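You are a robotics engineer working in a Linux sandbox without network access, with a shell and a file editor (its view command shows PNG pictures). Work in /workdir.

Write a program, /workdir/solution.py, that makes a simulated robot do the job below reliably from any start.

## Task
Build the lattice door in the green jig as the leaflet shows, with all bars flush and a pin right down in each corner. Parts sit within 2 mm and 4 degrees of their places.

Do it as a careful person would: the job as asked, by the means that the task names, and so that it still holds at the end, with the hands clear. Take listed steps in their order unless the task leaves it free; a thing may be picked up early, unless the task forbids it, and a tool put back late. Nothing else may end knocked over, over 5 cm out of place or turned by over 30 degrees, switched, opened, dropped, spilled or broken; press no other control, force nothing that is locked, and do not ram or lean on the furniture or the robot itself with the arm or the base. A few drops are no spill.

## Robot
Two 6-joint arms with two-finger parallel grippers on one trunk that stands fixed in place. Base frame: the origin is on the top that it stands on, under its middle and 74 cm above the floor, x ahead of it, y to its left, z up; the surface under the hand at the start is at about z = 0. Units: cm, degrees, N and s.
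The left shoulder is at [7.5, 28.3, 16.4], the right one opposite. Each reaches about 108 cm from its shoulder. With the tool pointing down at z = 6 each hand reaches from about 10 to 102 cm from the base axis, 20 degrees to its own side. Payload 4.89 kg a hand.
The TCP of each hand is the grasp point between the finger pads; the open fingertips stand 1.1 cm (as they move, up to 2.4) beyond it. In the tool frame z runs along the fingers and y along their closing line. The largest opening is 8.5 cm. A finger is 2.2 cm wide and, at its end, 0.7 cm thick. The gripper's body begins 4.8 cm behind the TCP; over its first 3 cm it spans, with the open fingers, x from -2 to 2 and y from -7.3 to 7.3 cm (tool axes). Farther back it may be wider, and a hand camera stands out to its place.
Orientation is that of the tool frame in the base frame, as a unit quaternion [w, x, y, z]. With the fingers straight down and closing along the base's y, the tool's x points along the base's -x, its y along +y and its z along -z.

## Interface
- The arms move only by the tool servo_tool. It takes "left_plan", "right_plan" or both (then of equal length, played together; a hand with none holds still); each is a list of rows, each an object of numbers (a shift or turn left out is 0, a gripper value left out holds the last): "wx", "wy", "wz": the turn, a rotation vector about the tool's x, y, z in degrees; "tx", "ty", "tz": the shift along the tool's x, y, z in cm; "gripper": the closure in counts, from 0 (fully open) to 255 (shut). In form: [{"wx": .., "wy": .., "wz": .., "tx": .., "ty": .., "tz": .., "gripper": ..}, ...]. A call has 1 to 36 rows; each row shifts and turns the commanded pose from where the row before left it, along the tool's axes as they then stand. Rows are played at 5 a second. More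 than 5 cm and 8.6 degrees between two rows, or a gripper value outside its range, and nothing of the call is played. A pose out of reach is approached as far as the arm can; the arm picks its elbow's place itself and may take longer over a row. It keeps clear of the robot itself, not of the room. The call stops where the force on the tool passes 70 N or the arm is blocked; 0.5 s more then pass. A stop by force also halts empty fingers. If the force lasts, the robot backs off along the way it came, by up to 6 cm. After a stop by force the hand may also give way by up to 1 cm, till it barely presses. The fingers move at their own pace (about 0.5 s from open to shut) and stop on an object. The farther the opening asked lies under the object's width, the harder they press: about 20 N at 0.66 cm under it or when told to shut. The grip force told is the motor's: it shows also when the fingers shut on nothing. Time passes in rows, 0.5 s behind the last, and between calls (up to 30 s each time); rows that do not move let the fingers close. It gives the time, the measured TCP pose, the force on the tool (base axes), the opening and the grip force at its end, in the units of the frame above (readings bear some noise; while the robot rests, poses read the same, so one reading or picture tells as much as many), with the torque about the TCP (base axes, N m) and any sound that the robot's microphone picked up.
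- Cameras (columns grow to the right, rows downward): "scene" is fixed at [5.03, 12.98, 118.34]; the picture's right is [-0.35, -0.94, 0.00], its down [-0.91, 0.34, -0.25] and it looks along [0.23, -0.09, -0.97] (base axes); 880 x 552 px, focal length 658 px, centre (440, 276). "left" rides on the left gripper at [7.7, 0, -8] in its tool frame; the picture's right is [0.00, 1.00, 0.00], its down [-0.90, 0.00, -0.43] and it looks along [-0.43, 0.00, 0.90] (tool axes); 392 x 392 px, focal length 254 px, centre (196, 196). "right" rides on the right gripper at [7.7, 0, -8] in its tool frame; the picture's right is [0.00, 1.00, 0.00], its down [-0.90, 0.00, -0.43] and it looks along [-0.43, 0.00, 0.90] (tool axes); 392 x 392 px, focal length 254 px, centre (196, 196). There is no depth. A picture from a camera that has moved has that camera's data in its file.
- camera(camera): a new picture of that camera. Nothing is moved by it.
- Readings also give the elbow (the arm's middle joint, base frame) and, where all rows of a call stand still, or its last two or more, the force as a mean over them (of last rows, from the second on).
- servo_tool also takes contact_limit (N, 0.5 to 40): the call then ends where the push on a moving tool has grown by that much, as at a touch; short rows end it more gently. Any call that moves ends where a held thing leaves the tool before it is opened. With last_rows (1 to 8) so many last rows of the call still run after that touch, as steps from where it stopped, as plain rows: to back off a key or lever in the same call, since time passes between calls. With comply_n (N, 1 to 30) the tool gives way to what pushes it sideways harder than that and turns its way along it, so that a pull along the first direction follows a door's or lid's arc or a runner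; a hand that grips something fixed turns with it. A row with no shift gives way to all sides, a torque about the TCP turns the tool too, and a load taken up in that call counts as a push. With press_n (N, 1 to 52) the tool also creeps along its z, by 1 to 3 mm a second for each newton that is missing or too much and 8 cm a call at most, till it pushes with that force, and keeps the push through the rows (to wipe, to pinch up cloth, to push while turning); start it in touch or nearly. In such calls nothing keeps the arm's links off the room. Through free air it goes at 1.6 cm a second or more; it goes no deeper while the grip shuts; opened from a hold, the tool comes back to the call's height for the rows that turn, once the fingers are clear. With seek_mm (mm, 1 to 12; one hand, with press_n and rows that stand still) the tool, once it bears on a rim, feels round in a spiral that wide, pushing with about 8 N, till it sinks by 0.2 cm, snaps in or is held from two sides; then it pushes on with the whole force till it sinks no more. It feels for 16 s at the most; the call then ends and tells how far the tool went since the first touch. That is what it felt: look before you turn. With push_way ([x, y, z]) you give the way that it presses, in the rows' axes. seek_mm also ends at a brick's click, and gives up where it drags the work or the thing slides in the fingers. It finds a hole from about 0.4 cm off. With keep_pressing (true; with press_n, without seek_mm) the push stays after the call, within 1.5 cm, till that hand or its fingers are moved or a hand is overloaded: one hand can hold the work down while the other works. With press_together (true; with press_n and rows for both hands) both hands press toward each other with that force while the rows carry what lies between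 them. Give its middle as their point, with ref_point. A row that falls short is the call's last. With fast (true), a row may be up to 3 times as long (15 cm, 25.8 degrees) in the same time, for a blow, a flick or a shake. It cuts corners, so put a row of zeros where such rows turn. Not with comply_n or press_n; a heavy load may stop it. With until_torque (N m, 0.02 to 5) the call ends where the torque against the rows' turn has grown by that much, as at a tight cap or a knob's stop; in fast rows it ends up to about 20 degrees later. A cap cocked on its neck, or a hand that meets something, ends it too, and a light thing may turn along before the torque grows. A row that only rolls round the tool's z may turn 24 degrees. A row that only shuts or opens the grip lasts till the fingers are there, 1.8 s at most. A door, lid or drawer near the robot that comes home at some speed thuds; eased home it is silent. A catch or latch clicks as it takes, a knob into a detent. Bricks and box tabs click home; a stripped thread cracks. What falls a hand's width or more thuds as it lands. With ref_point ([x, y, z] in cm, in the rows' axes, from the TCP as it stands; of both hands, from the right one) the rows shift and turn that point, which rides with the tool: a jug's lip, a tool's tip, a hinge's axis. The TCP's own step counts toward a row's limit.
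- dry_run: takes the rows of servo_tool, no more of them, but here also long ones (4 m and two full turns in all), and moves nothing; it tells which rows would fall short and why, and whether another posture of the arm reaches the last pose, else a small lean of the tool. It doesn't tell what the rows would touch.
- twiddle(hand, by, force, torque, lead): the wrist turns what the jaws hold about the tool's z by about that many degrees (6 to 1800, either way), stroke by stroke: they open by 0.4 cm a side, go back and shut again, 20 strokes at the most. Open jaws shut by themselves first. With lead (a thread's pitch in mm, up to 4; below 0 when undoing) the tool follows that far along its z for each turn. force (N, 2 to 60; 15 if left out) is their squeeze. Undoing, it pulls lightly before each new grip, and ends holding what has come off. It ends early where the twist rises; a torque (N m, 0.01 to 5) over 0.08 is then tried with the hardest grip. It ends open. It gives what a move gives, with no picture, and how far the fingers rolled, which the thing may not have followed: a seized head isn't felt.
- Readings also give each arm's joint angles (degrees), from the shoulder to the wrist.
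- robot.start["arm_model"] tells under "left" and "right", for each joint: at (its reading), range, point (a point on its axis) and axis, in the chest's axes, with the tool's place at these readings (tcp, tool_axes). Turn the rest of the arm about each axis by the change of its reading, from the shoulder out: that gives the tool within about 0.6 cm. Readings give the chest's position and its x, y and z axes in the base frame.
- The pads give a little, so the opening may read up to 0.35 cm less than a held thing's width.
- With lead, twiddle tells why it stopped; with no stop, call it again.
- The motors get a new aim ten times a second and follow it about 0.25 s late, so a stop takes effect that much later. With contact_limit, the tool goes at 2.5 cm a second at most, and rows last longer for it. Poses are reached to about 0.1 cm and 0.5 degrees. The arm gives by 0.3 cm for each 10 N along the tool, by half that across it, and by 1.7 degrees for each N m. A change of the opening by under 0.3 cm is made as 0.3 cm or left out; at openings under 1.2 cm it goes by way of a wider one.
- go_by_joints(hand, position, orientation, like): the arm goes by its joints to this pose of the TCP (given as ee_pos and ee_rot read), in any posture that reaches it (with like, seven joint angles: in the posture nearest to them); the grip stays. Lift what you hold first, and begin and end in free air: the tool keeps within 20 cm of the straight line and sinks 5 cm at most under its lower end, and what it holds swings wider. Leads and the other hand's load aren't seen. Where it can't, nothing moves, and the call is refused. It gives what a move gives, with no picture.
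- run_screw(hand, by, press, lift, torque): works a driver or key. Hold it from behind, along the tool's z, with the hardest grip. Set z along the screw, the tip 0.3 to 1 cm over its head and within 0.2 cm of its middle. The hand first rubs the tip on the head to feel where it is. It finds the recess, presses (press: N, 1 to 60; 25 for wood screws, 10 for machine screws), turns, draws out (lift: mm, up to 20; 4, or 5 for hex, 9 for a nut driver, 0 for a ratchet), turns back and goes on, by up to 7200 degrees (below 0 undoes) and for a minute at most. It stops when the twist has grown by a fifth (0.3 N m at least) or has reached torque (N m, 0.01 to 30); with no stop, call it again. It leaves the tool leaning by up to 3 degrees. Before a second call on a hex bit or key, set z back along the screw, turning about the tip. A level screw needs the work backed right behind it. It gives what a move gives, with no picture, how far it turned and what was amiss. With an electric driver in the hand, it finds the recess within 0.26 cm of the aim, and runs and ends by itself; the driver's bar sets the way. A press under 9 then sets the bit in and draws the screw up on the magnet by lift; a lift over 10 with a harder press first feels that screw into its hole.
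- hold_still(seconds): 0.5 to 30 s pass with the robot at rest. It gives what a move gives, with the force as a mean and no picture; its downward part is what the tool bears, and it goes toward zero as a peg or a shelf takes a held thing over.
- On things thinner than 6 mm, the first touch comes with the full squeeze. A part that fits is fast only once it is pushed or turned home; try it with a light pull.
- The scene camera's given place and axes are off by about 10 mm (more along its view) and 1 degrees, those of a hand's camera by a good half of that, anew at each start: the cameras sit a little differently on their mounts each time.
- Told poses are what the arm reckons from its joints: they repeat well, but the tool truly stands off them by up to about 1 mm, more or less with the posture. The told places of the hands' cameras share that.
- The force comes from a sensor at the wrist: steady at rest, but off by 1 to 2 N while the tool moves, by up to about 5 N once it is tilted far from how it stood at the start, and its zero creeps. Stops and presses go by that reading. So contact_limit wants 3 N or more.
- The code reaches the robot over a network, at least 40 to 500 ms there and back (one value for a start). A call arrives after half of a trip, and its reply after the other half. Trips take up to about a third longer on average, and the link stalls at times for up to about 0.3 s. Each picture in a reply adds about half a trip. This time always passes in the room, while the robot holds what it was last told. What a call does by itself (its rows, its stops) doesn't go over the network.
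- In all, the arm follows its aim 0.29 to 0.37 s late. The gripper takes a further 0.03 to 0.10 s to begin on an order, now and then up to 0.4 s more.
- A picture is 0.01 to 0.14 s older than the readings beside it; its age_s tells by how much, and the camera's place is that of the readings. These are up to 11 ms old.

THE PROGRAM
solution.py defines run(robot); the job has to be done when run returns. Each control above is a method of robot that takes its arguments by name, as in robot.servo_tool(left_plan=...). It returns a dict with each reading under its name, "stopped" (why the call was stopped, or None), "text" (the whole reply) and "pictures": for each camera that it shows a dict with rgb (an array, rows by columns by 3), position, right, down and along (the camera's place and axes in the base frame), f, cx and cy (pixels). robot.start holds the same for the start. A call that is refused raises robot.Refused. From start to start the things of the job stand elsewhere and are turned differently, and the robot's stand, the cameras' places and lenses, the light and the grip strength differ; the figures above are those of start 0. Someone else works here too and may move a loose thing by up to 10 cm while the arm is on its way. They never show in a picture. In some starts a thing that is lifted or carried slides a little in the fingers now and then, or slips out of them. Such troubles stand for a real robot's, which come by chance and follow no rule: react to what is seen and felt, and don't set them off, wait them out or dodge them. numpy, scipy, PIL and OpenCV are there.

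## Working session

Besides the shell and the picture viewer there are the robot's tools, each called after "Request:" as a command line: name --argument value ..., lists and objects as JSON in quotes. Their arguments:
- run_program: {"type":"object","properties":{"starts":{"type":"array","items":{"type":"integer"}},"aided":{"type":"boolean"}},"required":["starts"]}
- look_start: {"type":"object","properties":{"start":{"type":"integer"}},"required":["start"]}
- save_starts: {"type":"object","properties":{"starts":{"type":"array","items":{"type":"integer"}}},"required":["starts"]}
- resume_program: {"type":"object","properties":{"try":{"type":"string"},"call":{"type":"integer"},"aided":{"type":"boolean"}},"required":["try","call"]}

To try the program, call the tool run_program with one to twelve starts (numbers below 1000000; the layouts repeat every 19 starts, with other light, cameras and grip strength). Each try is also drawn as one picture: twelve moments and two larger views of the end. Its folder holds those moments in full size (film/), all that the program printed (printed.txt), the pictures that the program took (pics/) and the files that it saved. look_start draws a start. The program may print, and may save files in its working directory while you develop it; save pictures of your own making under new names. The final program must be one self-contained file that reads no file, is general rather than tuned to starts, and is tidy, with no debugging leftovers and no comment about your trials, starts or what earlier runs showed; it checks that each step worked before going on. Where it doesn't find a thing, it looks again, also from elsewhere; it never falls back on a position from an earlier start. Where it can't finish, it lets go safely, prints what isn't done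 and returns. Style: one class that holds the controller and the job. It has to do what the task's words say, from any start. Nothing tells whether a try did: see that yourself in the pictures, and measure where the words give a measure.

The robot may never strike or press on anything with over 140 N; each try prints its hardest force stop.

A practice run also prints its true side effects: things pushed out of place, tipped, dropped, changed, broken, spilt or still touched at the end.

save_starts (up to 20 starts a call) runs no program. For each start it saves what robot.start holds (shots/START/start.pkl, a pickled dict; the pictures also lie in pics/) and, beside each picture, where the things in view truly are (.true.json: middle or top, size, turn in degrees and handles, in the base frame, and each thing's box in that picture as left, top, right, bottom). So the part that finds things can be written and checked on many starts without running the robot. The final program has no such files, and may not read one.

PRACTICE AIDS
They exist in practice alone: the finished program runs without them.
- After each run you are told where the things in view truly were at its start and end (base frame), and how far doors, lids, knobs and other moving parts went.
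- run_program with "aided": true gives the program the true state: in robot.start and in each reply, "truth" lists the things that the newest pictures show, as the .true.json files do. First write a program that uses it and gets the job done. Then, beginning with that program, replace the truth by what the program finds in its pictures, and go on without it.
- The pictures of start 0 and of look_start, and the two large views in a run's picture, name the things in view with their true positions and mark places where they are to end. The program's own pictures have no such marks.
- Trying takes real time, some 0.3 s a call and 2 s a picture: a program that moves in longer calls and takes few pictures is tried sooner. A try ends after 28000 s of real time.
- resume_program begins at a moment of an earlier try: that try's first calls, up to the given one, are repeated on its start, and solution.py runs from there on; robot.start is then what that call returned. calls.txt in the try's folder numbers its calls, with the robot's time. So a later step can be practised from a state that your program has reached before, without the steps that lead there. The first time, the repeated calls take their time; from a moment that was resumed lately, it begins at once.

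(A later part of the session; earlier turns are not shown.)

Request:
run_program --starts '[0,1,2,4,5,7,8,9,11,12,14,16]' --aided true

```text
start 0: the program ran to its end; ended at 253 s after 132 calls; force stops 0; side effects: lt rail1 is still touched; picture: runs/011_start0/film.png
truly, at the start (base frame, cm): long frame stile middle [28.6, 32.2, 0.9], turned 175.0 degrees; short frame rail middle [40.6, -14.2, 0.9], turned -22.0 degrees; long frame stile middle [37.0, 38.0, 0.9], turned 0.0 degrees; short frame rail middle [9.5, -22.0, 0.9], turned 107.0 degrees; long lattice bar middle [41.1, 43.2, 0.6], turned -174.0 degrees; long lattice bar middle [35.8, 48.1, 0.6], turned 2.0 degrees; long lattice bar middle [39.5, 55.0, 0.6], turned -16.0 degrees; short lattice bar middle [34.7, -21.8, 0.6], turned 1.0 degrees; short lattice bar middle [39.5, -26.2, 0.6], turned 6.0 degrees; short lattice bar middle [35.0, -39.6, 0.6], turned 104.0 degrees; short lattice bar middle [54.5, 6.6, 0.6], turned 101.0 degrees; corner pin middle [24.0, -15.6, 2.0], turned -90.0 degrees; corner pin middle [24.0, -19.2, 2.0], turned -90.0 degrees; corner pin middle [26.3, -24.8, 1.6], turned 102.0 degrees; corner pin middle [20.1, -33.5, 1.6], turned -59.0 degrees; leaflet middle [70.5, 15.0, 13.3], turned -90.0 degrees
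truly, at the end (base frame, cm): long frame stile middle [43.7, 10.0, 2.1], turned -90.0 degrees; short frame rail middle [40.6, -14.2, 0.9], turned -22.0 degrees; long frame stile middle [26.3, 10.0, 2.1], turned 90.0 degrees; long lattice bar middle [41.1, 43.2, 0.6], turned -174.0 degrees; long lattice bar middle [35.8, 48.1, 0.6], turned 2.0 degrees; long lattice bar middle [39.5, 55.0, 0.6], turned -16.0 degrees; short lattice bar middle [34.7, -21.8, 0.6], turned 1.0 degrees; short lattice bar middle [39.5, -26.2, 0.6], turned 6.0 degrees; short lattice bar middle [35.0, -39.6, 0.6], turned 104.0 degrees; short lattice bar middle [54.5, 6.6, 0.6], turned 101.0 degrees; corner pin middle [24.0, -15.6, 2.0], turned -90.0 degrees; corner pin middle [24.0, -19.2, 2.0], turned -90.0 degrees; corner pin middle [26.3, -24.8, 1.6], turned 102.0 degrees; corner pin middle [20.1, -33.5, 1.6], turned -59.0 degrees
built 2 ['RuntimeError: the rail could not be carried to its place', '', 'real 801.7044425010681 calls 132']

start 1: the program ran to its end; ended at 571 s after 293 calls; force stops 0; side effects: none; picture: runs/011_start1/film.png
truly, at the start (base frame, cm): long frame stile middle [29.2, 31.6, 0.9], turned -4.0 degrees; short frame rail middle [13.4, -15.6, 0.9], turned 100.0 degrees; long frame stile middle [36.4, 38.5, 0.9], turned -3.0 degrees; short frame rail middle [45.2, -14.5, 0.9], turned -1.0 degrees; long lattice bar middle [40.4, 43.7, 0.6], turned -3.0 degrees; long lattice bar middle [32.6, 48.3, 0.6], turned 4.0 degrees; long lattice bar middle [20.3, 59.7, 0.6], turned 145.0 degrees; short lattice bar middle [43.1, -20.7, 0.6], turned -13.0 degrees; short lattice bar middle [38.3, -43.9, 0.6], turned 174.0 degrees; short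 lattice bar middle [51.7, 6.6, 0.6], turned -76.0 degrees; corner pin middle [24.0, -19.2, 2.0], turned -90.0 degrees; corner pin middle [24.0, -22.8, 2.0], turned -90.0 degrees; corner pin middle [28.1, -32.0, 1.6], turned 95.0 degrees; leaflet middle [69.1, 14.1, 13.3], turned -84.0 degrees; setting block middle [69.0, 62.0, 1.5], turned -102.0 degrees
truly, at the end (base frame, cm): long frame stile middle [43.7, 10.0, 2.1], turned -90.0 degrees; short frame rail middle [35.0, -3.7, 2.1], turned -180.0 degrees; long frame stile middle [26.3, 10.0, 2.1], turned 90.0 degrees; short frame rail middle [35.0, 23.7, 2.1], turned 0.0 degrees; long lattice bar middle [31.2, 10.0, 2.4], turned -90.0 degrees; long lattice bar middle [38.8, 10.0, 2.4], turned -90.0 degrees; long lattice bar middle [35.0, 10.0, 2.4], turned -90.0 degrees; short lattice bar middle [35.1, 1.6, 2.4], turned 0.0 degrees; short lattice bar middle [35.1, 18.4, 2.4], turned 0.0 degrees; short lattice bar middle [35.1, 5.6, 2.4], turned -180.0 degrees; short lattice bar middle [35.0, 14.4, 2.4], turned 0.0 degrees; corner pin middle [26.4, 23.7, 2.8], turned 148.0 degrees; corner pin middle [43.8, 23.7, 2.8], turned 151.0 degrees
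built 15 ['  #293 r[16]  t=571 p=[50.95, -33.07, 58.04] F=[0.1, 0.2, -0.2] T=[-0.04, 0.03, 0.01] w=8.52/0.0  ', 'ALL DONE', 'real 2106.766233444214 calls 293']

start 2: the program ran to its end; ended at 618 s after 339 calls; force stops 1, the hardest at 70 N; side effects: none; picture: runs/011_start2/film.png
truly, at the start (base frame, cm): long frame stile middle [23.3, 21.0, 0.9], turned 11.0 degrees; short frame rail middle [8.8, 1.8, 0.9], turned -93.0 degrees; long frame stile middle [36.0, 29.1, 0.9], turned 0.0 degrees; short frame rail middle [32.8, -21.6, 0.9], turned -2.0 degrees; long lattice bar middle [25.3, 34.6, 0.6], turned 1.0 degrees; long lattice bar middle [27.5, 39.8, 0.6], turned -5.0 degrees; long lattice bar middle [31.5, 49.0, 0.6], turned 169.0 degrees; short lattice bar middle [31.7, -28.3, 0.6], turned 4.0 degrees; short lattice bar middle [45.4, -35.5, 0.6], turned 13.0 degrees; short lattice bar middle [33.7, -48.0, 0.6], turned 69.0 degrees; short lattice bar middle [48.7, -1.8, 0.6], turned -89.0 degrees; corner pin middle [33.7, -37.6, 1.6], turned -23.0 degrees; leaflet middle [63.4, 3.6, 13.3], turned -93.0 degrees
truly, at the end (base frame, cm): long frame stile middle [38.7, 0.0, 2.1], turned -90.0 degrees; short frame rail middle [30.0, 13.7, 2.1], turned 0.0 degrees; long frame stile middle [21.3, 0.0, 2.1], turned 90.0 degrees; short frame rail middle [30.0, -13.7, 2.1], turned 180.0 degrees; long lattice bar middle [26.2, 0.0, 2.4], turned -90.0 degrees; long lattice bar middle [33.8, 0.0, 2.4], turned -90.0 degrees; long lattice bar middle [30.0, 0.0, 2.4], turned 90.0 degrees; short lattice bar middle [30.1, 8.4, 2.4], turned 0.0 degrees; short lattice bar middle [30.1, 4.3, 2.4], turned 0.0 degrees; short lattice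 bar middle [30.0, -8.4, 2.4], turned 180.0 degrees; short lattice bar middle [30.0, -4.5, 2.4], turned 0.0 degrees; corner pin middle [38.7, 13.7, 2.8], turned -45.0 degrees; corner pin middle [21.3, 13.7, 2.8], turned 32.0 degrees; corner pin middle [38.7, -13.7, 2.8], turned 15.0 degrees
built 15 ['  #339 r[14]  t=618 p=[51.17, -32.87, 57.94] F=[-0.6, -0.6, 0.4] T=[0.07, -0.09, -0.01] w=8.48/0.1  ', 'ALL DONE', 'real 2256.0327019691467 calls 339']

start 4: the program ran to its end; ended at 1110 s after 518 calls; force stops 0; side effects: none; picture: runs/011_start4/film.png
truly, at the start (base frame, cm): long frame stile middle [34.1, 7.1, 0.9], turned 177.0 degrees; short frame rail middle [40.7, -36.0, 0.9], turned 8.0 degrees; long frame stile middle [36.6, 12.2, 0.9], turned -1.0 degrees; short frame rail middle [40.0, -43.4, 0.9], turned 2.0 degrees; long lattice bar middle [44.7, 18.1, 0.6], turned -173.0 degrees; long lattice bar middle [31.8, 22.9, 0.6], turned 1.0 degrees; long lattice bar middle [25.6, 27.9, 0.6], turned 178.0 degrees; short lattice bar middle [41.1, -48.7, 0.6], turned 0.0 degrees; short lattice bar middle [38.7, -54.9, 0.6], turned -10.0 degrees; short lattice bar middle [50.6, -63.4, 0.6], turned -6.0 degrees; short lattice bar middle [54.3, -10.7, 0.6], turned -113.0 degrees; corner pin middle [24.0, -44.2, 2.0], turned -90.0 degrees; corner pin middle [24.4, -58.5, 1.6], turned 165.0 degrees; leaflet middle [69.7, -3.0, 13.3], turned -91.0 degrees
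truly, at the end (base frame, cm): long frame stile middle [43.7, -15.0, 2.1], turned -90.0 degrees; short frame rail middle [35.0, -28.7, 2.1], turned -180.0 degrees; long frame stile middle [26.3, -15.0, 2.1], turned 90.0 degrees; short frame rail middle [35.0, -1.3, 2.1], turned 0.0 degrees; long lattice bar middle [38.8, -15.0, 2.4], turned 90.0 degrees; long lattice bar middle [31.2, -15.0, 2.4], turned -90.0 degrees; long lattice bar middle [35.0, -15.0, 2.4], turned 90.0 degrees; short lattice bar middle [35.0, -19.4, 2.4], turned 0.0 degrees; short lattice bar middle [38.7, -54.9, 0.6], turned -10.0 degrees; short lattice bar middle [50.6, -63.4, 0.6], turned -6.0 degrees; short lattice bar middle [55.3, -16.8, 0.6], turned -112.0 degrees
built 11 ['RuntimeError: no short bar could be found and seated', '', 'real 5130.545894384384 calls 518']

start 5: the program ran to its end; ended at 700 s after 361 calls; force stops 0; side effects: none; picture: runs/011_start5/film.png
truly, at the start (base frame, cm): long frame stile middle [28.4, 9.1, 0.9], turned 6.0 degrees; short frame rail middle [45.2, -37.2, 0.9], turned 180.0 degrees; long frame stile middle [40.7, 35.1, 0.9], turned -178.0 degrees; short frame rail middle [41.5, -42.6, 0.9], turned -4.0 degrees; long lattice bar middle [38.6, 16.5, 0.6], turned -3.0 degrees; long lattice bar middle [37.0, 21.6, 0.6], turned -4.0 degrees; long lattice bar middle [28.7, 26.3, 0.6], turned 1.0 degrees; short lattice bar middle [36.5, -48.3, 0.6], turned 4.0 degrees; short lattice bar middle [39.0, -52.5, 0.6], turned 0.0 degrees; short lattice bar middle [36.5, -64.1, 0.6], turned -56.0 degrees; short lattice bar middle [50.5, -14.3, 0.6], turned -94.0 degrees; leaflet middle [68.5, -10.8, 13.3], turned -83.0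 degrees
truly, at the end (base frame, cm): long frame stile middle [43.7, -15.0, 2.1], turned -90.0 degrees; short frame rail middle [35.0, -1.3, 2.1], turned 0.0 degrees; long frame stile middle [26.3, -15.0, 2.1], turned 90.0 degrees; short frame rail middle [35.0, -28.7, 2.1], turned 180.0 degrees; long lattice bar middle [31.2, -15.0, 2.4], turned -90.0 degrees; long lattice bar middle [35.0, -15.0, 2.4], turned -90.0 degrees; long lattice bar middle [38.8, -15.0, 2.4], turned -90.0 degrees; short lattice bar middle [35.1, -6.6, 2.4], turned 0.0 degrees; short lattice bar middle [35.0, -19.4, 2.4], turned 0.0 degrees; short lattice bar middle [35.0, -10.6, 2.4], turned 0.0 degrees; short lattice bar middle [35.0, -23.4, 2.4], turned 180.0 degrees
built 15 ['  #361 r[12]  t=700 p=[51.06, -33.14, 57.99] F=[-0.2, -0.2, -0.1] T=[0.0, -0.03, -0.01] w=8.51/0.0  ', 'ALL DONE', 'real 2448.638684988022 calls 361']

start 7: the program ran to its end; ended at 164 s after 94 calls; force stops 0; side effects: lt rail0 is still touched; picture: runs/011_start7/film.png
truly, at the start (base frame, cm): long frame stile middle [39.6, 37.8, 0.9], turned 3.0 degrees; short frame rail middle [5.4, -24.2, 0.9], turned 103.0 degrees; long frame stile middle [35.5, 43.7, 0.9], turned 4.0 degrees; short frame rail middle [35.5, -10.5, 0.9], turned -16.0 degrees; long lattice bar middle [32.0, 48.2, 0.6], turned 0.0 degrees; long lattice bar middle [24.4, 52.7, 0.6], turned 179.0 degrees; long lattice bar middle [27.6, 66.2, 0.6], turned -5.0 degrees; short lattice bar middle [40.4, -17.1, 0.6], turned -2.0 degrees; short lattice bar middle [32.4, -21.8, 0.6], turned 3.0 degrees; short lattice bar middle [44.0, -31.0, 0.6], turned 45.0 degrees; short lattice bar middle [44.5, 22.1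, 0.6], turned -83.0 degrees; corner pin middle [10.4, 5.1, 1.6], turned -132.0 degrees; corner pin middle [19.0, -14.2, 2.0], turned -90.0 degrees; corner pin middle [19.0, -17.8, 2.0], turned -90.0 degrees; corner pin middle [28.3, -25.5, 1.6], turned -78.0 degrees; leaflet middle [58.7, 8.3, 13.3], turned -89.0 degrees
truly, at the end (base frame, cm): long frame stile middle [21.3, 15.0, 2.1], turned 90.0 degrees; short frame rail middle [30.0, 1.4, 6.2], turned -180.0 degrees; long frame stile middle [38.7, 15.0, 2.1], turned -90.0 degrees; short frame rail middle [35.5, -10.5, 0.9], turned -16.0 degrees; long lattice bar middle [32.0, 48.2, 0.6], turned 0.0 degrees; long lattice bar middle [24.4, 52.7, 0.6], turned 179.0 degrees; long lattice bar middle [27.6, 66.2, 0.6], turned -5.0 degrees; short lattice bar middle [40.4, -17.1, 0.6], turned -2.0 degrees; short lattice bar middle [32.4, -21.8, 0.6], turned 3.0 degrees; short lattice bar middle [44.0, -31.0, 0.6], turned 45.0 degrees; short lattice bar middle [44.5, 22.1, 0.6], turned -83.0 degrees; corner pin middle [10.4, 5.1, 1.6], turned -132.0 degrees; corner pin middle [19.0, -14.2, 2.0], turned -90.0 degrees; corner pin middle [19.1, -17.7, 2.0], turned -86.0 degrees; corner pin middle [28.3, -25.5, 1.6], turned -78.0 degrees; leaflet middle [58.7, 8.3, 13.3], turned -89.0 degrees
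built 2 ['Refused: row 1 steps farther than a row can; nothing moved', '', 'real 483.6587998867035 calls 94']

start 8: the program ran to its end; ended at 611 s after 290 calls; force stops 0; side effects: none; picture: runs/011_start8/film.png
truly, at the start (base frame, cm): long frame stile middle [35.1, 31.5, 0.9], turned 1.0 degrees; short frame rail middle [6.1, -17.6, 0.9], turned -67.0 degrees; long frame stile middle [34.4, 37.7, 0.9], turned 3.0 degrees; short frame rail middle [46.4, -14.5, 0.9], turned 174.0 degrees; long lattice bar middle [36.4, 43.0, 0.6], turned -1.0 degrees; long lattice bar middle [38.3, 46.5, 0.6], turned 2.0 degrees; long lattice bar middle [45.5, 50.8, 0.6], turned 2.0 degrees; short lattice bar middle [36.1, -22.4, 0.6], turned 2.0 degrees; short lattice bar middle [35.0, -26.3, 0.6], turned -2.0 degrees; short lattice bar middle [27.8, -37.1, 0.6], turned 174.0 degrees; short lattice bar middle [53.1, -1.6, 0.6], turned -97.0 degrees; corner pin middle [24.0, -15.6, 2.0], turned -90.0 degrees; corner pin middle [24.0, -19.2, 2.0], turned -90.0 degrees; corner pin middle [24.0, -22.8, 2.0], turned -90.0 degrees; corner pin middle [31.2, -31.3, 1.6], turned 143.0 degrees; leaflet middle [68.3, 21.6, 13.3], turned -91.0 degrees
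truly, at the end (base frame, cm): long frame stile middle [43.7, 10.0, 2.1], turned -90.0 degrees; short frame rail middle [35.0, -3.7, 2.1], turned -180.0 degrees; long frame stile middle [26.3, 10.0, 2.1], turned 90.0 degrees; short frame rail middle [35.0, 23.7, 2.1], turned 0.0 degrees; long lattice bar middle [38.8, 10.0, 2.4], turned -90.0 degrees; long lattice bar middle [35.0, 10.0, 2.4], turned -90.0 degrees; long lattice bar middle [31.2, 10.0, 2.4], turned -90.0 degrees; short lattice bar middle [35.0, 1.6, 2.4], turned 0.0 degrees; short lattice bar middle [35.0, 18.4, 2.4], turned 0.0 degrees; short lattice bar middle [35.0, 5.6, 2.4], turned -180.0 degrees; short lattice bar middle [35.0, 14.4, 2.4], turned -180.0 degrees; corner pin middle [43.7, 23.7, 2.8], turned -75.0 degrees; corner pin middle [26.3, 23.7, 2.8], turned -42.0 degrees
built 15 ['  #290 r[16]  t=610 p=[50.8, -32.93, 58.05] F=[-0.4, 1.1, 0.7] T=[-0.14, -0.08, -0.02] w=8.52/0.1  ', 'ALL DONE', 'real 2113.7114596366882 calls 290']

start 9: the program ran to its end; ended at 124 s after 70 calls; force stops 0; side effects: lt stile0 is still touched; picture: runs/011_start9/film.png
truly, at the start (base frame, cm): long frame stile middle [36.1, 56.6, 0.9], turned 16.0 degrees; short frame rail middle [31.4, -17.3, 0.9], turned 5.0 degrees; long frame stile middle [34.2, 27.4, 0.9], turned -12.0 degrees; short frame rail middle [31.4, -24.0, 0.9], turned -3.0 degrees; long lattice bar middle [33.2, 38.1, 0.6], turned -13.0 degrees; long lattice bar middle [32.9, 44.2, 0.6], turned 180.0 degrees; long lattice bar middle [32.9, 47.7, 0.6], turned 0.0 degrees; short lattice bar middle [34.1, -29.1, 0.6], turned -3.0 degrees; short lattice bar middle [36.1, -36.2, 0.6], turned -2.0 degrees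; short lattice bar middle [39.0, -47.8, 0.6], turned 101.0 degrees; short lattice bar middle [45.5, -1.9, 0.6], turned 98.0 degrees; corner pin middle [19.0, -20.6, 2.0], turned -90.0 degrees; corner pin middle [19.0, -24.2, 2.0], turned -90.0 degrees; corner pin middle [19.0, -27.8, 2.0], turned -90.0 degrees; corner pin middle [23.7, -35.6, 1.6], turned 77.0 degrees; leaflet middle [63.4, 14.9, 13.3], turned -88.0 degrees
truly, at the end (base frame, cm): long frame stile middle [37.2, 36.0, 7.1], turned 143.0 degrees; short frame rail middle [31.4, -17.3, 0.9], turned 5.0 degrees; long frame stile middle [34.2, 27.4, 0.9], turned -12.0 degrees; short frame rail middle [31.4, -24.0, 0.9], turned -3.0 degrees; long lattice bar middle [33.2, 38.1, 0.6], turned -13.0 degrees; long lattice bar middle [32.9, 44.2, 0.6], turned 180.0 degrees; long lattice bar middle [32.9, 47.7, 0.6], turned 0.0 degrees; short lattice bar middle [34.1, -29.1, 0.6], turned -3.0 degrees; short lattice bar middle [36.1, -36.2, 0.6], turned -2.0 degrees; short lattice bar middle [39.0, -47.8, 0.6], turned 101.0 degrees; short lattice bar middle [45.5, -1.9, 0.6], turned 98.0 degrees; corner pin middle [19.0, -20.6, 2.0], turned -90.0 degrees; corner pin middle [19.0, -24.2, 2.0], turned -90.0 degrees; corner pin middle [19.0, -27.8, 2.0], turned -90.0 degrees; corner pin middle [23.7, -35.6, 1.6], turned 77.0 degrees; setting block middle [64.0, 57.0, 1.5], turned -102.0 degrees
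built 0 ['RuntimeError: the stile could not be carried to its place', '', 'real 376.3766827583313 calls 70']

start 11: the program ran to its end; ended at 726 s after 392 calls; force stops 1, the hardest at 70 N; side effects: none; picture: runs/011_start11/film.png
truly, at the start (base frame, cm): long frame stile middle [28.0, 30.1, 0.9], turned 0.0 degrees; short frame rail middle [7.8, -16.6, 0.9], turned -93.0 degrees; long frame stile middle [38.2, 36.1, 0.9], turned 6.0 degrees; short frame rail middle [44.0, -17.6, 0.9], turned 6.0 degrees; long lattice bar middle [32.7, 43.3, 0.6], turned 176.0 degrees; long lattice bar middle [45.4, 48.4, 0.6], turned 1.0 degrees; long lattice bar middle [35.4, 61.6, 0.6], turned 41.0 degrees; short lattice bar middle [44.3, -24.6, 0.6], turned 1.0 degrees; short lattice bar middle [47.2, -31.5, 0.6], turned -167.0 degrees; short lattice bar middle [40.0, -44.6, 0.6], turned -139.0 degrees; short lattice bar middle [49.4, 7.0, 0.6], turned -90.0 degrees; corner pin middle [19.9, -5.2, 1.6], turned -85.0 degrees; corner pin middle [24.0, -19.2, 2.0], turned -90.0 degrees; corner pin middle [24.0, -22.8, 2.0], turned -90.0 degrees; corner pin middle [24.0, -26.4, 2.0], turned -90.0 degrees; leaflet middle [63.5, 8.7, 13.3], turned -90.0 degrees
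truly, at the end (base frame, cm): long frame stile middle [26.3, 10.0, 2.1], turned 90.0 degrees; short frame rail middle [35.0, -3.7, 2.1], turned 180.0 degrees; long frame stile middle [43.7, 10.0, 2.1], turned -90.0 degrees; short frame rail middle [35.0, 23.7, 2.1], turned 0.0 degrees; long lattice bar middle [31.2, 10.0, 2.4], turned 90.0 degrees; long lattice bar middle [38.8, 10.0, 2.4], turned -90.0 degrees; long lattice bar middle [35.0, 10.0, 2.4], turned -90.0 degrees; short lattice bar middle [35.0, 14.4, 2.4], turned 0.0 degrees; short lattice bar middle [35.1, 18.4, 2.4], turned 180.0 degrees; short lattice bar middle [35.1, 1.6, 2.4], turned 180.0 degrees; short lattice bar middle [35.0, 5.6, 2.4], turned 0.0 degrees; corner pin middle [26.3, -3.7, 2.8], turned -68.0 degrees
built 15 ['  #392 r[16]  t=726 p=[51.17, -33.07, 57.89] F=[0.0, 0.1, -0.7] T=[0.0, -0.01, -0.01] w=8.51/0.0  ', 'ALL DONE', 'real 2881.954601287842 calls 392']

start 12: the program ran to its end; ended at 141 s after 78 calls; force stops 0; side effects: lt stile0 is still touched; picture: runs/011_start12/film.png
truly, at the start (base frame, cm): long frame stile middle [25.9, 31.3, 0.9], turned -11.0 degrees; short frame rail middle [6.7, -16.7, 0.9], turned -82.0 degrees; long frame stile middle [37.0, 38.0, 0.9], turned 0.0 degrees; short frame rail middle [56.4, -13.6, 0.9], turned 32.0 degrees; long lattice bar middle [41.7, 44.0, 0.6], turned -3.0 degrees; long lattice bar middle [37.0, 47.5, 0.6], turned 0.0 degrees; long lattice bar middle [40.2, 59.0, 0.6], turned 33.0 degrees; short lattice bar middle [36.1, -17.3, 0.6], turned 17.0 degrees; short lattice bar middle [35.9, -27.5, 0.6], turned -3.0 degrees; short lattice bar middle [55.0, -26.6, 0.6], turned -153.0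 degrees; short lattice bar middle [50.5, 15.7, 0.6], turned 96.0 degrees; corner pin middle [16.9, -9.9, 1.6], turned -94.0 degrees; corner pin middle [24.0, -19.2, 2.0], turned -90.0 degrees; corner pin middle [24.0, -22.8, 2.0], turned -90.0 degrees; corner pin middle [13.1, -31.3, 1.6], turned -46.0 degrees; leaflet middle [64.9, 18.8, 13.3], turned -87.0 degrees
truly, at the end (base frame, cm): long frame stile middle [43.6, 10.0, 6.3], turned -90.0 degrees; short frame rail middle [6.7, -16.7, 0.9], turned -82.0 degrees; long frame stile middle [26.3, 10.0, 2.1], turned 90.0 degrees; short frame rail middle [56.4, -13.6, 0.9], turned 32.0 degrees; long lattice bar middle [41.7, 44.0, 0.6], turned -3.0 degrees; long lattice bar middle [37.0, 47.5, 0.6], turned 0.0 degrees; long lattice bar middle [40.2, 59.0, 0.6], turned 33.0 degrees; short lattice bar middle [36.1, -17.3, 0.6], turned 17.0 degrees; short lattice bar middle [35.9, -27.5, 0.6], turned -3.0 degrees; short lattice bar middle [55.0, -26.6, 0.6], turned -153.0 degrees; short lattice bar middle [50.5, 15.7, 0.6], turned 96.0 degrees; corner pin middle [16.9, -9.9, 1.6], turned -94.0 degrees; corner pin middle [24.0, -19.2, 2.0], turned -90.0 degrees; corner pin middle [24.0, -22.8, 2.0], turned -90.0 degrees; leaflet middle [64.9, 18.8, 13.3], turned -87.0 degrees
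built 1 ['Refused: row 1 steps farther than a row can; nothing moved', '', 'real 375.49812722206116 calls 78']

start 14: the program ran to its end; ended at 259 s after 125 calls; force stops 0; side effects: lt pin3 is still touched; picture: runs/011_start14/film.png
truly, at the start (base frame, cm): long frame stile middle [35.3, 37.0, 0.9], turned -179.0 degrees; short frame rail middle [16.9, -7.9, 0.9], turned 79.0 degrees; long frame stile middle [46.5, 11.0, 0.9], turned 4.0 degrees; short frame rail middle [38.5, -39.7, 0.9], turned 148.0 degrees; long lattice bar middle [32.6, 18.9, 0.6], turned -1.0 degrees; long lattice bar middle [30.1, 22.3, 0.6], turned 1.0 degrees; long lattice bar middle [43.3, 27.0, 0.6], turned -4.0 degrees; short lattice bar middle [45.1, -50.2, 0.6], turned -11.0 degrees; short lattice bar middle [34.7, -62.5, 0.6], turned -91.0 degrees; short lattice bar middle [41.8, -64.2, 0.6], turned -71.0 degrees; short lattice bar middle [52.2, -15.3, 0.6], turned -76.0 degrees; corner pin middle [17.6, -27.4, 1.6], turned 19.0 degrees; corner pin middle [24.0, -44.2, 2.0], turned -90.0 degrees; corner pin middle [24.0, -47.8, 2.0], turned -90.0 degrees; corner pin middle [17.3, -43.3, 1.6], turned -168.0 degrees; leaflet middle [69.2, -15.9, 13.3], turned -92.0 degrees
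truly, at the end (base frame, cm): long frame stile middle [43.7, -15.0, 2.1], turned -90.0 degrees; short frame rail middle [35.0, -28.7, 2.1], turned -180.0 degrees; long frame stile middle [26.3, -15.0, 2.1], turned 90.0 degrees; short frame rail middle [35.0, -1.3, 2.1], turned 0.0 degrees; long lattice bar middle [32.6, 18.9, 0.6], turned -1.0 degrees; long lattice bar middle [30.1, 22.3, 0.6], turned 1.0 degrees; long lattice bar middle [43.3, 27.0, 0.6], turned -4.0 degrees; short lattice bar middle [45.1, -50.2, 0.6], turned -11.0 degrees; short lattice bar middle [34.7, -62.5, 0.6], turned -91.0 degrees; short lattice bar middle [41.8, -64.2, 0.6], turned -71.0 degrees; short lattice bar middle [52.2, -15.3, 0.6], turned -76.0 degrees; corner pin middle [24.0, -44.2, 2.0], turned -90.0 degrees; corner pin middle [24.0, -47.8, 2.0], turned -90.0 degrees; corner pin middle [17.3, -43.2, 2.3], turned -168.0 degrees
built 4 ['RuntimeError: the pin could not be carried to its place', '', 'real 724.8172080516815 calls 125']

start 16: the program ran to its end; ended at 767 s after 434 calls; force stops 0; side effects: none; picture: runs/011_start16/film.png
truly, at the start (base frame, cm): long frame stile middle [30.2, 22.8, 0.9], turned -3.0 degrees; short frame rail middle [55.1, -31.2, 0.9], turned -75.0 degrees; long frame stile middle [37.0, 28.0, 0.9], turned 0.0 degrees; short frame rail middle [36.5, -22.3, 0.9], turned -2.0 degrees; long lattice bar middle [42.1, 34.1, 0.6], turned 180.0 degrees; long lattice bar middle [37.0, 37.5, 0.6], turned 0.0 degrees; long lattice bar middle [33.5, 50.2, 0.6], turned -51.0 degrees; short lattice bar middle [36.8, -30.7, 0.6], turned 2.0 degrees; short lattice bar middle [41.4, -36.0, 0.6], turned -3.0 degrees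; short lattice bar middle [45.1, -51.7, 0.6], turned -91.0 degrees; short lattice bar middle [53.0, 0.3, 0.6], turned 80.0 degrees; corner pin middle [21.3, -24.0, 1.3], turned 100.0 degrees; corner pin middle [24.0, -29.2, 2.0], turned -90.0 degrees; corner pin middle [24.0, -32.8, 2.0], turned -90.0 degrees; corner pin middle [16.2, -39.9, 1.6], turned 24.0 degrees; leaflet middle [70.6, 5.5, 13.3], turned -92.0 degrees
truly, at the end (base frame, cm): long frame stile middle [43.7, 0.0, 2.1], turned -90.0 degrees; short frame rail middle [35.0, -13.7, 2.1], turned -180.0 degrees; long frame stile middle [26.3, 0.0, 2.1], turned 90.0 degrees; short frame rail middle [35.0, 13.7, 2.1], turned 0.0 degrees; long lattice bar middle [31.3, 0.0, 2.4], turned 90.0 degrees; long lattice bar middle [35.1, 0.0, 2.4], turned -90.0 degrees; long lattice bar middle [38.9, 0.0, 2.4], turned -90.0 degrees; short lattice bar middle [35.1, 8.4, 2.4], turned 0.0 degrees; short lattice bar middle [35.1, -8.4, 2.4], turned 0.0 degrees; short lattice bar middle [35.1, -4.4, 2.4], turned 0.0 degrees; short lattice bar middle [35.1, 4.4, 2.4], turned 0.0 degrees; corner pin middle [26.3, 13.7, 2.8], turned -80.0 degrees; corner pin middle [26.3, -13.7, 2.8], turned -47.0 degrees; corner pin middle [43.7, 13.7, 2.8], turned -42.0 degrees; corner pin middle [16.2, -39.9, 1.6], turned 24.0 degrees
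built 15 ['  #434 r[14]  t=766 p=[51.08, -33.05, 57.89] F=[-0.5, 0.8, 0.0] T=[-0.13, -0.05, 0.0] w=8.51/0.1  ', 'ALL DONE', 'real 2722.93026804924 calls 434']
```

```bash
cd /workdir; for k in 0 7 9 12 14; do echo "=== $k"; grep -v '^  File\|^    [a-z].*[()]$\|^ *[~^]*$' runs/011_start$k/log.txt | tail -14 | cut -c1-330; done
```

```text
=== 0
  #125 shot 37
    in hand [-0.044  0.057  0.002 -0.003  0.001  0.368] [-0.064  0.059  0.069  0.    -0.036  0.359] [12.  10.6] 0.88 [-0.  0.  0.] 11.8
  #126 l[15]  t=240 p=[28.73, 4.51, 13.62] F=[2.1, 2.0, -0.4] T=[-0.26, 0.23, -0.15] w=3.83/0.1  
  #127 l[5] {'contact_limit': 6} t=242 p=[28.91, 0.96, 9.97] F=[1.3, 1.2, -0.6] T=[-0.19, 0.14, -0.08] w=3.83/0.0  
    at grasp [-0.064  0.021  0.011  0.357 -0.208 -0.199]
  #128 l[1]  t=244 p=[28.91, 0.96, 9.96] F=[1.41, 1.16, -0.61] T=[-0.21, 0.17, -0.04] w=1.81/19.8  
  #129 r[1]  t=245 p=[35.27, -1.29, 10.35] F=[-0.77, -0.72, -2.16] T=[0.3, -0.13, -0.19] w=4.56/0.1  
  #130 r[4]  t=246 p=[36.37, -5.45, 14.47] F=[-0.5, 0.3, -2.7] T=[0.29, -0.06, -0.1] w=4.56/0.0  
  #131 r[14]  t=250 p=[50.96, -32.93, 58.02] F=[0.3, 0.0, -0.4] T=[0.01, 0.06, -0.01] w=8.53/0.1  
== handed at call 131 (real 787 s, cpu 26 s)
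  #132 l[11]  t=253 p=[10.46, -16.17, 7.98] F=[0.4, -0.2, -0.2] T=[0.05, 0.06, -0.01] w=1.81/20.2  left hand out of reach, approached as far as the arm can: row 10 (row 10: the arm would meet the other arm; short by 0.4 cm and 1.0 degrees)
Traceback (most recent call last):
RuntimeError: the rail could not be carried to its place
real 801.7044425010681 calls 132
=== 7
  #88 r[2]  t=155 p=[4.78, -21.19, 7.42] F=[-0.2, 1.1, 0.2] T=[-0.16, -0.03, 0.03] w=3.28/0.0  
  #89 shot 30
    late look [ 0.017  0.001 -0.002  0.005 -0.     0.074] 0.8341039161913205
  #90 r[5] {'contact_limit': 6} t=159 p=[5.24, -23.32, 2.82] F=[-0.3, 1.3, 0.1] T=[-0.19, -0.05, 0.03] w=3.28/0.1  
    at grasp [ 0.052  0.014  0.019 -0.08   0.055  0.19 ]
  #91 r[1]  t=160 p=[5.23, -23.32, 2.83] F=[-0.33, 0.91, 0.56] T=[-0.02, 0.06, 0.06] w=2.59/44.4  
  #92 r[13]  t=163 p=[29.0, 1.37, 8.23] F=[-0.6, -0.1, 0.2] T=[0.03, -0.09, -0.03] w=2.59/44.5  
  #93 shot 31
    in hand [-0.534 -0.098  0.     0.001 -0.    -0.012] [  0.045  -0.054  -0.126  -0.003 -16.65   -0.098] [-48.1  17.2] 0.77 [-0. -0. -0.] 17.0
  #94 servo_tool REFUSED row 1 steps farther than a row can; nothing moved
Traceback (most recent call last):
Refused: row 1 steps farther than a row can; nothing moved
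real 483.6587998867035 calls 94
=== 9
  #63 shot 25
    in hand [-0.026  0.007 -0.001 -0.001  0.     0.049] [-0.008 -0.001 -0.08  -0.004 -0.867  0.099] [-2.9  9.2] 0.67 [-0. -0.  0.] 9.2
  #64 r[14]  t=108 p=[38.95, -4.51, 13.49] F=[-0.1, 0.6, -1.4] T=[0.08, -0.09, -0.03] w=3.8/0.1  
  #65 r[6] {'contact_limit': 6} t=111 p=[38.84, -0.89, 10.22] F=[0.0, 0.5, -1.3] T=[0.06, -0.08, -0.04] w=3.8/0.0  
    at grasp [-0.022  0.053 -0.07   0.073 -0.33  -0.057]
  #66 r[1]  t=112 p=[38.87, -0.94, 10.19] F=[-0.34, 0.08, -0.9] T=[0.02, -0.1, -0.12] w=1.8/29.9  
  #67 l[1]  t=114 p=[32.92, 1.24, 10.38] F=[0.7, -1.25, -0.16] T=[0.18, 0.03, -0.12] w=4.64/0.1  
  #68 l[3]  t=115 p=[33.03, 5.48, 14.56] F=[0.7, -2.6, -0.2] T=[0.24, 0.04, -0.15] w=4.64/0.1  
  #69 l[14]  t=119 p=[51.01, 32.86, 58.04] F=[0.1, -0.4, 0.2] T=[0.05, 0.01, -0.02] w=8.53/0.0  
== handed at call 69 (real 357 s, cpu 14 s)
  #70 r[26]  t=124 p=[32.56, 39.77, 8.53] F=[0.1, -0.3, 1.0] T=[0.1, 0.02, -0.02] w=1.8/29.7  right hand out of reach, approached as far as the arm can: row 20 (row 20: joint 3 at its end (1 is at the shoulder); short by 2.4 cm and 8.0 degrees)
Traceback (most recent call last):
RuntimeError: the stile could not be carried to its place
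real 376.3766827583313 calls 70
=== 12
  #72 l[3]  t=131 p=[27.06, 31.07, 7.29] F=[1.8, 0.1, 0.5] T=[-0.02, 0.22, 0.02] w=3.32/0.0  
  #73 shot 27
    late look [ 0.     0.009 -0.003 -0.007 -0.007 -0.06 ] 0.8738004796959685
  #74 l[5] {'contact_limit': 6} t=134 p=[26.33, 31.16, 2.74] F=[0.6, 1.1, 0.8] T=[-0.17, 0.06, 0.05] w=3.32/0.0  
    at grasp [-0.036 -0.029 -0.021 -0.014 -0.43  -0.008]
  #75 l[1]  t=136 p=[26.33, 31.16, 2.75] F=[0.59, 0.84, 0.78] T=[-0.06, 0.13, 0.01] w=2.6/33.9  
  #76 l[13]  t=139 p=[43.63, 9.5, 8.18] F=[-0.2, 0.1, -0.2] T=[-0.06, -0.04, 0.0] w=2.6/34.0  
  #77 shot 28
    in hand [-0.193  0.001 -0.    -0.002 -0.001 -0.245] [-0.001 -0.017 -0.384 -0.001 -8.908  0.366] [-34.7   3.3] 0.38 [-0. -0.  0.] 2.8
  #78 servo_tool REFUSED row 1 steps farther than a row can; nothing moved
Traceback (most recent call last):
Refused: row 1 steps farther than a row can; nothing moved
real 375.49812722206116 calls 78
=== 14
  #119 dry right hand would fall short: row 2, 3, 4, 5, 6, 7, 8, 9, 10, 11, 12, 13, 14, 15, 16, 17, 18, 19, 20, 21 (row 2: the arm would meet the robot's body; short by 0.5 cm and 7.0 degrees; another posture of the arm reaches the last pose)
  #120 dry every row is in reach
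    grasp 5.305594578360243 [  -1.399   -0.      -2.375  -55.623   -0.    -171.19 ]
  #121 r[7]  t=252 p=[21.05, -43.7, 7.24] F=[0.5, -1.3, 1.5] T=[0.14, -0.06, -0.12] w=1.45/0.1  
  #122 shot 37
    late look [ 0.001  0.006  0.009  0.013  0.039 -0.   ] 0.8104592221396881
  #123 r[4] {'contact_limit': 6} t=256 p=[18.61, -43.42, 4.04] F=[1.0, -1.3, 1.1] T=[0.16, 0.0, -0.11] w=1.45/0.1  
    at grasp [-0.045 -0.03  -0.039 -0.32   0.129  0.056]
  #124 r[1]  t=257 p=[18.61, -43.42, 4.0] F=[1.1, -1.64, 1.72] T=[0.16, 0.0, -0.12] w=0.76/41.4  
  #125 r[11]  t=258 p=[18.6, -43.4, 4.64] F=[1.0, -1.2, 0.6] T=[0.13, 0.06, -0.12] w=0.76/41.2  right hand out of reach, approached as far as the arm can: row 1 (row 1: the arm would meet the robot's body; short by 1.1 cm and 0.0 degrees)
Traceback (most recent call last):
RuntimeError: the pin could not be carried to its place
real 724.8172080516815 calls 125
```

```bash
cd /workdir; cat > lg.sh <<'E'
#!/bin/bash
# lg.sh RUN START : condensed log
grep -v '^  #' runs/$1_start$2/log.txt | cut -c1-${3:-170}
E
cat > ev.sh <<'E'
#!/bin/bash
# notable events
grep -n 'STOPPED\|out of reach\|REFUSED\|no grasp\|hand over\|propped\|Error\|^==' runs/$1_start$2/log.txt | sed 's/F=\[[^]]*\] T=\[[^]]*\]//' | cut -c1-${3:-230}
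E
chmod +x lg.sh ev.sh; for k in 2 11 16; do echo "=== $k"; ./ev.sh 011 $k | grep -v 'stopped at a touch\|STOPPED a touch'; done
```

```text
=== 2
59:== prepared at call 54 (real 200 s, cpu 6 s)
76:  #64 l[9] {'contact_limit': 7} t=100 p=[21.36, -0.06, 4.01]  w=2.6/20.8 STOPPED stopped in row 9 (left hand): the force on the tool changed by as much as was asked; the c 
85:== done stile at call 69 (real 315 s, cpu 13 s)
108:== done stile at call 83 (real 382 s, cpu 16 s)
126:  #94 r[9] {'contact_limit': 7} t=160 p=[30.02, -13.58, 4.66]  w=2.6/20.8 STOPPED stopped in row 9 (right hand): the force on the tool changed by as much as was asked; the  
135:== done rail at call 99 (real 492 s, cpu 22 s)
158:== done rail at call 113 (real 597 s, cpu 25 s)
184:== done pin at call 129 (real 674 s, cpu 27 s)
209:== done pin at call 145 (real 752 s, cpu 28 s)
238:== done pin at call 165 (real 845 s, cpu 30 s)
242:  #168 r[19]  t=282 p=[19.93, -30.55, 9.7]  w=8.48/0.1  right hand out of reach, approached as far as the arm can: row 19 (row 19: the arm would meet the robot's body; short by 0.7 cm and 5.0 degrees)
266:== done pin at call 184 (real 945 s, cpu 32 s)
291:== done long bar at call 199 (real 1100 s, cpu 40 s)
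307:  #209 l[9] {'contact_limit': 7} t=353 p=[33.81, -0.3, 5.12]  w=1.21/20.9 STOPPED stopped in row 9 (left hand): the force on the tool changed by as much as was asked; the c 
326:    propped [ 33.884   1.048   0.599  -0.      0.001 -90.018] 0.13658039124808707
327:    propped [33.878  0.698  2.997  1.258 -2.808 90.237] 0.9252003846565882
328:    propped [ 49.052  -6.169   0.496 -84.339 -84.746  58.83 ] 0.39457315790916475
347:== done long bar at call 233 (real 1377 s, cpu 56 s)
354:    propped [  48.651    3.284    0.592 -126.153 -128.381   -0.01 ] 0.06602369876412202
355:    propped [48.653  3.285  0.573 69.181 70.449 69.681] 0.0
371:  #247 l[9] {'contact_limit': 7} t=431 p=[26.18, -0.19, 5.08]  w=1.21/20.9 STOPPED stopped in row 9 (left hand): the force on the tool changed by as much as was asked; the c 
375:  #250 l[1] {'contact_limit': 10} t=435 p=[26.1, 0.38, 5.89]  w=0.0/15.2 STOPPED stopped in row 1 (left hand): the force on the tool passed its limit at 70 N (the readings 
390:    propped [ 26.224   1.559   0.599   0.003   0.004 -89.967] 0.14849130773722544
391:    propped [26.193  0.846  2.73   2.919 -3.267 90.256] 0.8989364403471547
410:== done long bar at call 271 (real 1671 s, cpu 75 s)
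418:    propped [ 48.755  -1.718   0.59   -0.014  -0.003 -89.057] 0.95
419:    propped [  48.75    -1.713    0.579  127.735 -125.728   -0.981] 0.4068908684653524
431:  #283 l[9] {'contact_limit': 7} t=505 p=[31.84, -4.43, 5.42]  w=1.21/20.7 STOPPED stopped in row 7 (left hand): the force on the tool changed by as much as was asked; the c 
440:== done short bar at call 288 (real 1881 s, cpu 87 s)
448:    propped [ 45.431 -35.506   0.598   0.006  -0.028  13.04 ] 0.9239691550532976
449:    propped [ 45.421 -35.496   0.6     1.089  -0.064  13.002] 0.8832573041319847
450:    propped [ 31.737 -28.285   0.566   0.982  -0.083   3.781] 0.7460428395054557
462:  #301 r[9] {'contact_limit': 7} t=546 p=[31.89, 4.36, 5.14]  w=1.21/21.0 STOPPED stopped in row 8 (right hand): the force on the tool changed by as much as was asked; the  
471:== done short bar at call 306 (real 2019 s, cpu 95 s)
487:  #316 r[9] {'contact_limit': 7} t=574 p=[31.99, -8.4, 4.37]  w=1.21/20.6 STOPPED stopped in row 9 (right hand): the force on the tool changed by as much as was asked; the  
494:== done short bar at call 320 (real 2117 s, cpu 97 s)
501:    propped [ 31.766 -28.281   0.597   0.003  -0.016   3.829] 0.8556779191863757
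502:    propped [ 31.76  -28.272   0.595   0.881  -0.09    3.806] 0.8474873393360112
503:    propped [  20.204  -29.583    1.952  115.165 -107.331  -13.375] 0.14832606885742114
522:== done short bar at call 336 (real 2234 s, cpu 105 s)
=== 11
59:== prepared at call 54 (real 207 s, cpu 6 s)
70:  #60 l[5] {'contact_limit': 6} t=94 p=[28.56, 30.01, 2.98]  w=3.36/0.1 STOPPED stopped in row 5 (left hand): the force on the tool passed its limit at 70 N (the readings 
76:  #64 l[9] {'contact_limit': 7} t=103 p=[26.26, 10.48, 4.19]  w=2.6/31.0 STOPPED stopped in row 9 (left hand): the force on the tool changed by as much as was asked; the c 
83:== done stile at call 68 (real 309 s, cpu 13 s)
106:== done stile at call 82 (real 384 s, cpu 16 s)
140:== done rail at call 102 (real 486 s, cpu 23 s)
156:  #112 r[9] {'contact_limit': 7} t=185 p=[35.11, 23.71, 4.11]  w=2.6/30.9 STOPPED stopped in row 9 (right hand): the force on the tool changed by as much as was asked; the  
165:== done rail at call 117 (real 580 s, cpu 25 s)
197:== done pin at call 137 (real 670 s, cpu 27 s)
222:== done pin at call 153 (real 744 s, cpu 29 s)
247:== done pin at call 169 (real 839 s, cpu 32 s)
272:== done pin at call 185 (real 928 s, cpu 33 s)
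297:== done long bar at call 200 (real 1078 s, cpu 41 s)
320:== done long bar at call 214 (real 1204 s, cpu 44 s)
333:    hand over 1.200873268070218 [-3.963  2.026  0.    90.    -0.22  -0.22 ] [ 1.9   0.   -1.98  0.    0.    0.  ]
347:    hand over 2.2497536324252976 [  -1.834    1.947   -0.028   -0.341 -127.193  127.226] [   4.      0.     -1.98   -0.     -0.   -180.  ]
361:  #242 l[9] {'contact_limit': 7} t=411 p=[31.17, 5.88, 4.43]  w=1.2/30.7 STOPPED stopped in row 9 (left hand): the force on the tool changed by as much as was asked; the c 
368:== done long bar at call 246 (real 1482 s, cpu 48 s)
376:    propped [49.398  6.941  0.573  0.005 -0.012 89.881] 0.7630680504004919
377:    propped [49.406  6.942  0.575 -0.841 -0.932 89.932] 0.7503404908586315
383:  #254 l[5] {'contact_limit': 6} t=439 p=[49.3, 5.08, 3.06]  w=1.91/0.3 STOPPED stopped in row 5 (left hand): the force on the tool changed by as much as was asked; the c 
397:    hand over 2.172165300407548 [  4.048  -2.037  -0.    -90.     -0.075   0.075] [  -1.9    -0.     -1.98   -0.     -0.   -180.  ]
411:  #273 r[9] {'contact_limit': 7} t=474 p=[32.96, 5.61, 5.6]  w=1.2/31.0 STOPPED stopped in row 7 (right hand): the force on the tool changed by as much as was asked; the  
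422:  #279 r[9] {'contact_limit': 7} t=488 p=[32.91, 5.63, 5.54]  w=1.2/31.1 STOPPED stopped in row 7 (right hand): the force on the tool changed by as much as was asked; the  
432:  #285 r[2] {'contact_limit': 10} t=502 p=[34.47, 5.71, 5.99]  w=0.0/24.9 STOPPED stopped in row 2 (right hand): the force on the tool changed by as much as was asked; the  
447:    propped [ 35.156   5.384   0.612   0.279 179.997   0.004] 0.17718466618802184
448:    propped [  34.953    5.634    3.021 -178.586    0.245   -0.17 ] 0.6936260865602365
457:    hand over 10.269199714638537 [   5.898   -0.       1.99  -180.      -0.       0.185] [ -4.    -1.98   0.   -90.     0.     0.  ]
468:    hand over 2.1253001555880324 [ -4.068  -1.961  -0.005 -89.928   0.179  -0.093] [   1.9     0.     -1.98   -0.     -0.   -180.  ]
482:    hand over 3.223777396046979 [   2.093    2.004   -0.008   -0.55  -127.286  127.044] [  -5.9    -0.     -1.98   -0.     -0.   -180.  ]
503:== done short bar at call 332 (real 2383 s, cpu 71 s)
511:    propped [ 44.381 -24.615   0.609   0.001  -0.009   0.488] 0.8958991929770461
512:    propped [ 44.379 -24.612   0.618   0.478  -0.03    0.478] 0.8955594119098451
513:    propped [  47.227  -31.508    0.615    0.115    0.189 -167.171] 0.7697279532440007
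541:== done short bar at call 354 (real 2550 s, cpu 82 s)
548:    propped [  40.069  -44.656    0.61     0.002   -0.002 -138.997] 0.8598056524564236
549:    propped [ 40.067 -44.655   0.613   0.122   0.026  41.005] 0.8596687573434444
561:  #366 r[9] {'contact_limit': 7} t=670 p=[37.04, 1.63, 5.59]  w=1.2/30.6 STOPPED stopped in row 7 (right hand): the force on the tool changed by as much as was asked; the  
572:== done short bar at call 372 (real 2708 s, cpu 89 s)
579:    propped [ 47.229 -31.502   0.643  -0.001   0.011  12.925] 0.8021843692080843
580:    propped [  47.23   -31.505    0.685   -0.127    0.943 -167.078] 0.7623345199085417
592:  #384 r[9] {'contact_limit': 7} t=710 p=[36.94, 18.39, 4.9]  w=1.2/30.5 STOPPED stopped in row 9 (right hand): the force on the tool changed by as much as was asked; the  
601:== done short bar at call 389 (real 2860 s, cpu 97 s)
=== 16
59:== prepared at call 54 (real 207 s, cpu 6 s)
83:== done stile at call 68 (real 304 s, cpu 12 s)
106:== done stile at call 82 (real 373 s, cpu 15 s)
124:  #93 r[9] {'contact_limit': 7} t=167 p=[34.98, -13.71, 4.22]  w=2.59/43.0 STOPPED stopped in row 9 (right hand): the force on the tool changed by as much as was asked; the  
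133:== done rail at call 98 (real 490 s, cpu 21 s)
146:  #106 r[13]  t=191 p=[36.2, -13.54, 7.96]  w=0.0/34.4 STOPPED stopped in row 6 (right hand): the held thing left the tool; the commanded pose is now the 
184:== done rail at call 129 (real 645 s, cpu 28 s)
197:  #137 r[6] {'contact_limit': 6} t=241 p=[24.1, -23.95, 4.12]  w=1.47/0.1 STOPPED stopped in row 6 (right hand): the force on the tool changed by as much as was asked; the  
213:  #149 r[4] {'contact_limit': 6} t=260 p=[22.62, -23.68, 4.15]  w=1.52/0.4 STOPPED stopped in row 4 (right hand): the force on the tool changed by as much as was asked; the  
242:== done pin at call 168 (real 845 s, cpu 33 s)
257:    no grasp [7.175 7.21  7.252 7.277]
275:  #194 l[5] {'contact_limit': 6} t=324 p=[17.82, -39.59, 5.72]  w=1.44/0.0  left hand out of reach, approached as far as the arm can: row 4 (row 4: the arm would meet the robot's body; short by 0.7 cm and 0.0 degrees)
291:    no grasp [5.578 5.629 5.999 6.06 ]
303:  #215 l[3] {'contact_limit': 6} t=355 p=[43.67, 13.71, 5.46]  w=1.52/0.0 STOPPED stopped in row 3 (left hand): the force on the tool changed by as much as was asked; the c 
321:  #228 l[3] {'contact_limit': 6} t=374 p=[43.68, 13.69, 5.45]  w=1.52/0.0 STOPPED stopped in row 3 (left hand): the force on the tool changed by as much as was asked; the c 
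353:== done pin at call 250 (real 1244 s, cpu 42 s)
385:== done pin at call 273 (real 1345 s, cpu 44 s)
441:== done pin at call 316 (real 1566 s, cpu 48 s)
465:== done long bar at call 330 (real 1694 s, cpu 54 s)
488:== done long bar at call 344 (real 1813 s, cpu 56 s)
504:  #354 l[9] {'contact_limit': 7} t=581 p=[31.28, -0.04, 4.35]  w=1.2/42.7 STOPPED stopped in row 9 (left hand): the force on the tool changed by as much as was asked; the c 
511:== done long bar at call 358 (real 1916 s, cpu 59 s)
520:    propped [ 45.075 -51.706   0.612   0.012   0.018 -91.031] 0.9219728421419859
521:    propped [ 45.057 -51.711   0.624 -69.603  70.963 -69.325] 0.6337351151318713
533:  #371 r[9] {'contact_limit': 7} t=623 p=[36.83, -4.38, 5.02]  w=1.2/43.1 STOPPED stopped in row 9 (right hand): the force on the tool changed by as much as was asked; the  
544:== done short bar at call 377 (real 2130 s, cpu 69 s)
551:    propped [53.028  0.353  0.582 -0.003 -0.003 80.295] 0.9024265168653941
552:    propped [ 53.032   0.353   0.563  64.992 -77.014 -75.98 ] 0.6423693286327485
564:  #389 r[9] {'contact_limit': 7} t=664 p=[36.86, 4.43, 4.95]  w=1.2/42.6 STOPPED stopped in row 9 (right hand): the force on the tool changed by as much as was asked; the  
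573:== done short bar at call 394 (real 2295 s, cpu 76 s)
580:    propped [ 41.424 -36.023   0.641  -0.009   0.003 177.202] 0.8270104902486006
581:    propped [ 41.412 -36.045   0.674 -91.102   2.241  -2.126] 0.6746502958031164
582:    propped [ 36.929 -30.781   0.675 179.899   2.618   0.135] 0.21879383464174917
594:  #406 r[9] {'contact_limit': 7} t=702 p=[37.17, -8.44, 5.62]  w=1.2/43.0 STOPPED stopped in row 7 (right hand): the force on the tool changed by as much as was asked; the  
607:== done short bar at call 413 (real 2544 s, cpu 85 s)
614:    propped [ 36.847 -30.732   0.619  -0.005  -0.014   1.706] 0.9040638112596103
615:    propped [  36.847  -30.743    0.627    1.946 -127.479 -125.455] 0.6417522945436455
616:    propped [ 24.928 -30.427   1.397 -41.902 -41.227  83.402] 0.4000714105238697
628:  #425 r[9] {'contact_limit': 7} t=747 p=[37.02, 8.4, 5.44]  w=1.2/42.9 STOPPED stopped in row 7 (right hand): the force on the tool changed by as much as was asked; the  
639:== done short bar at call 431 (real 2705 s, cpu 94 s)
```

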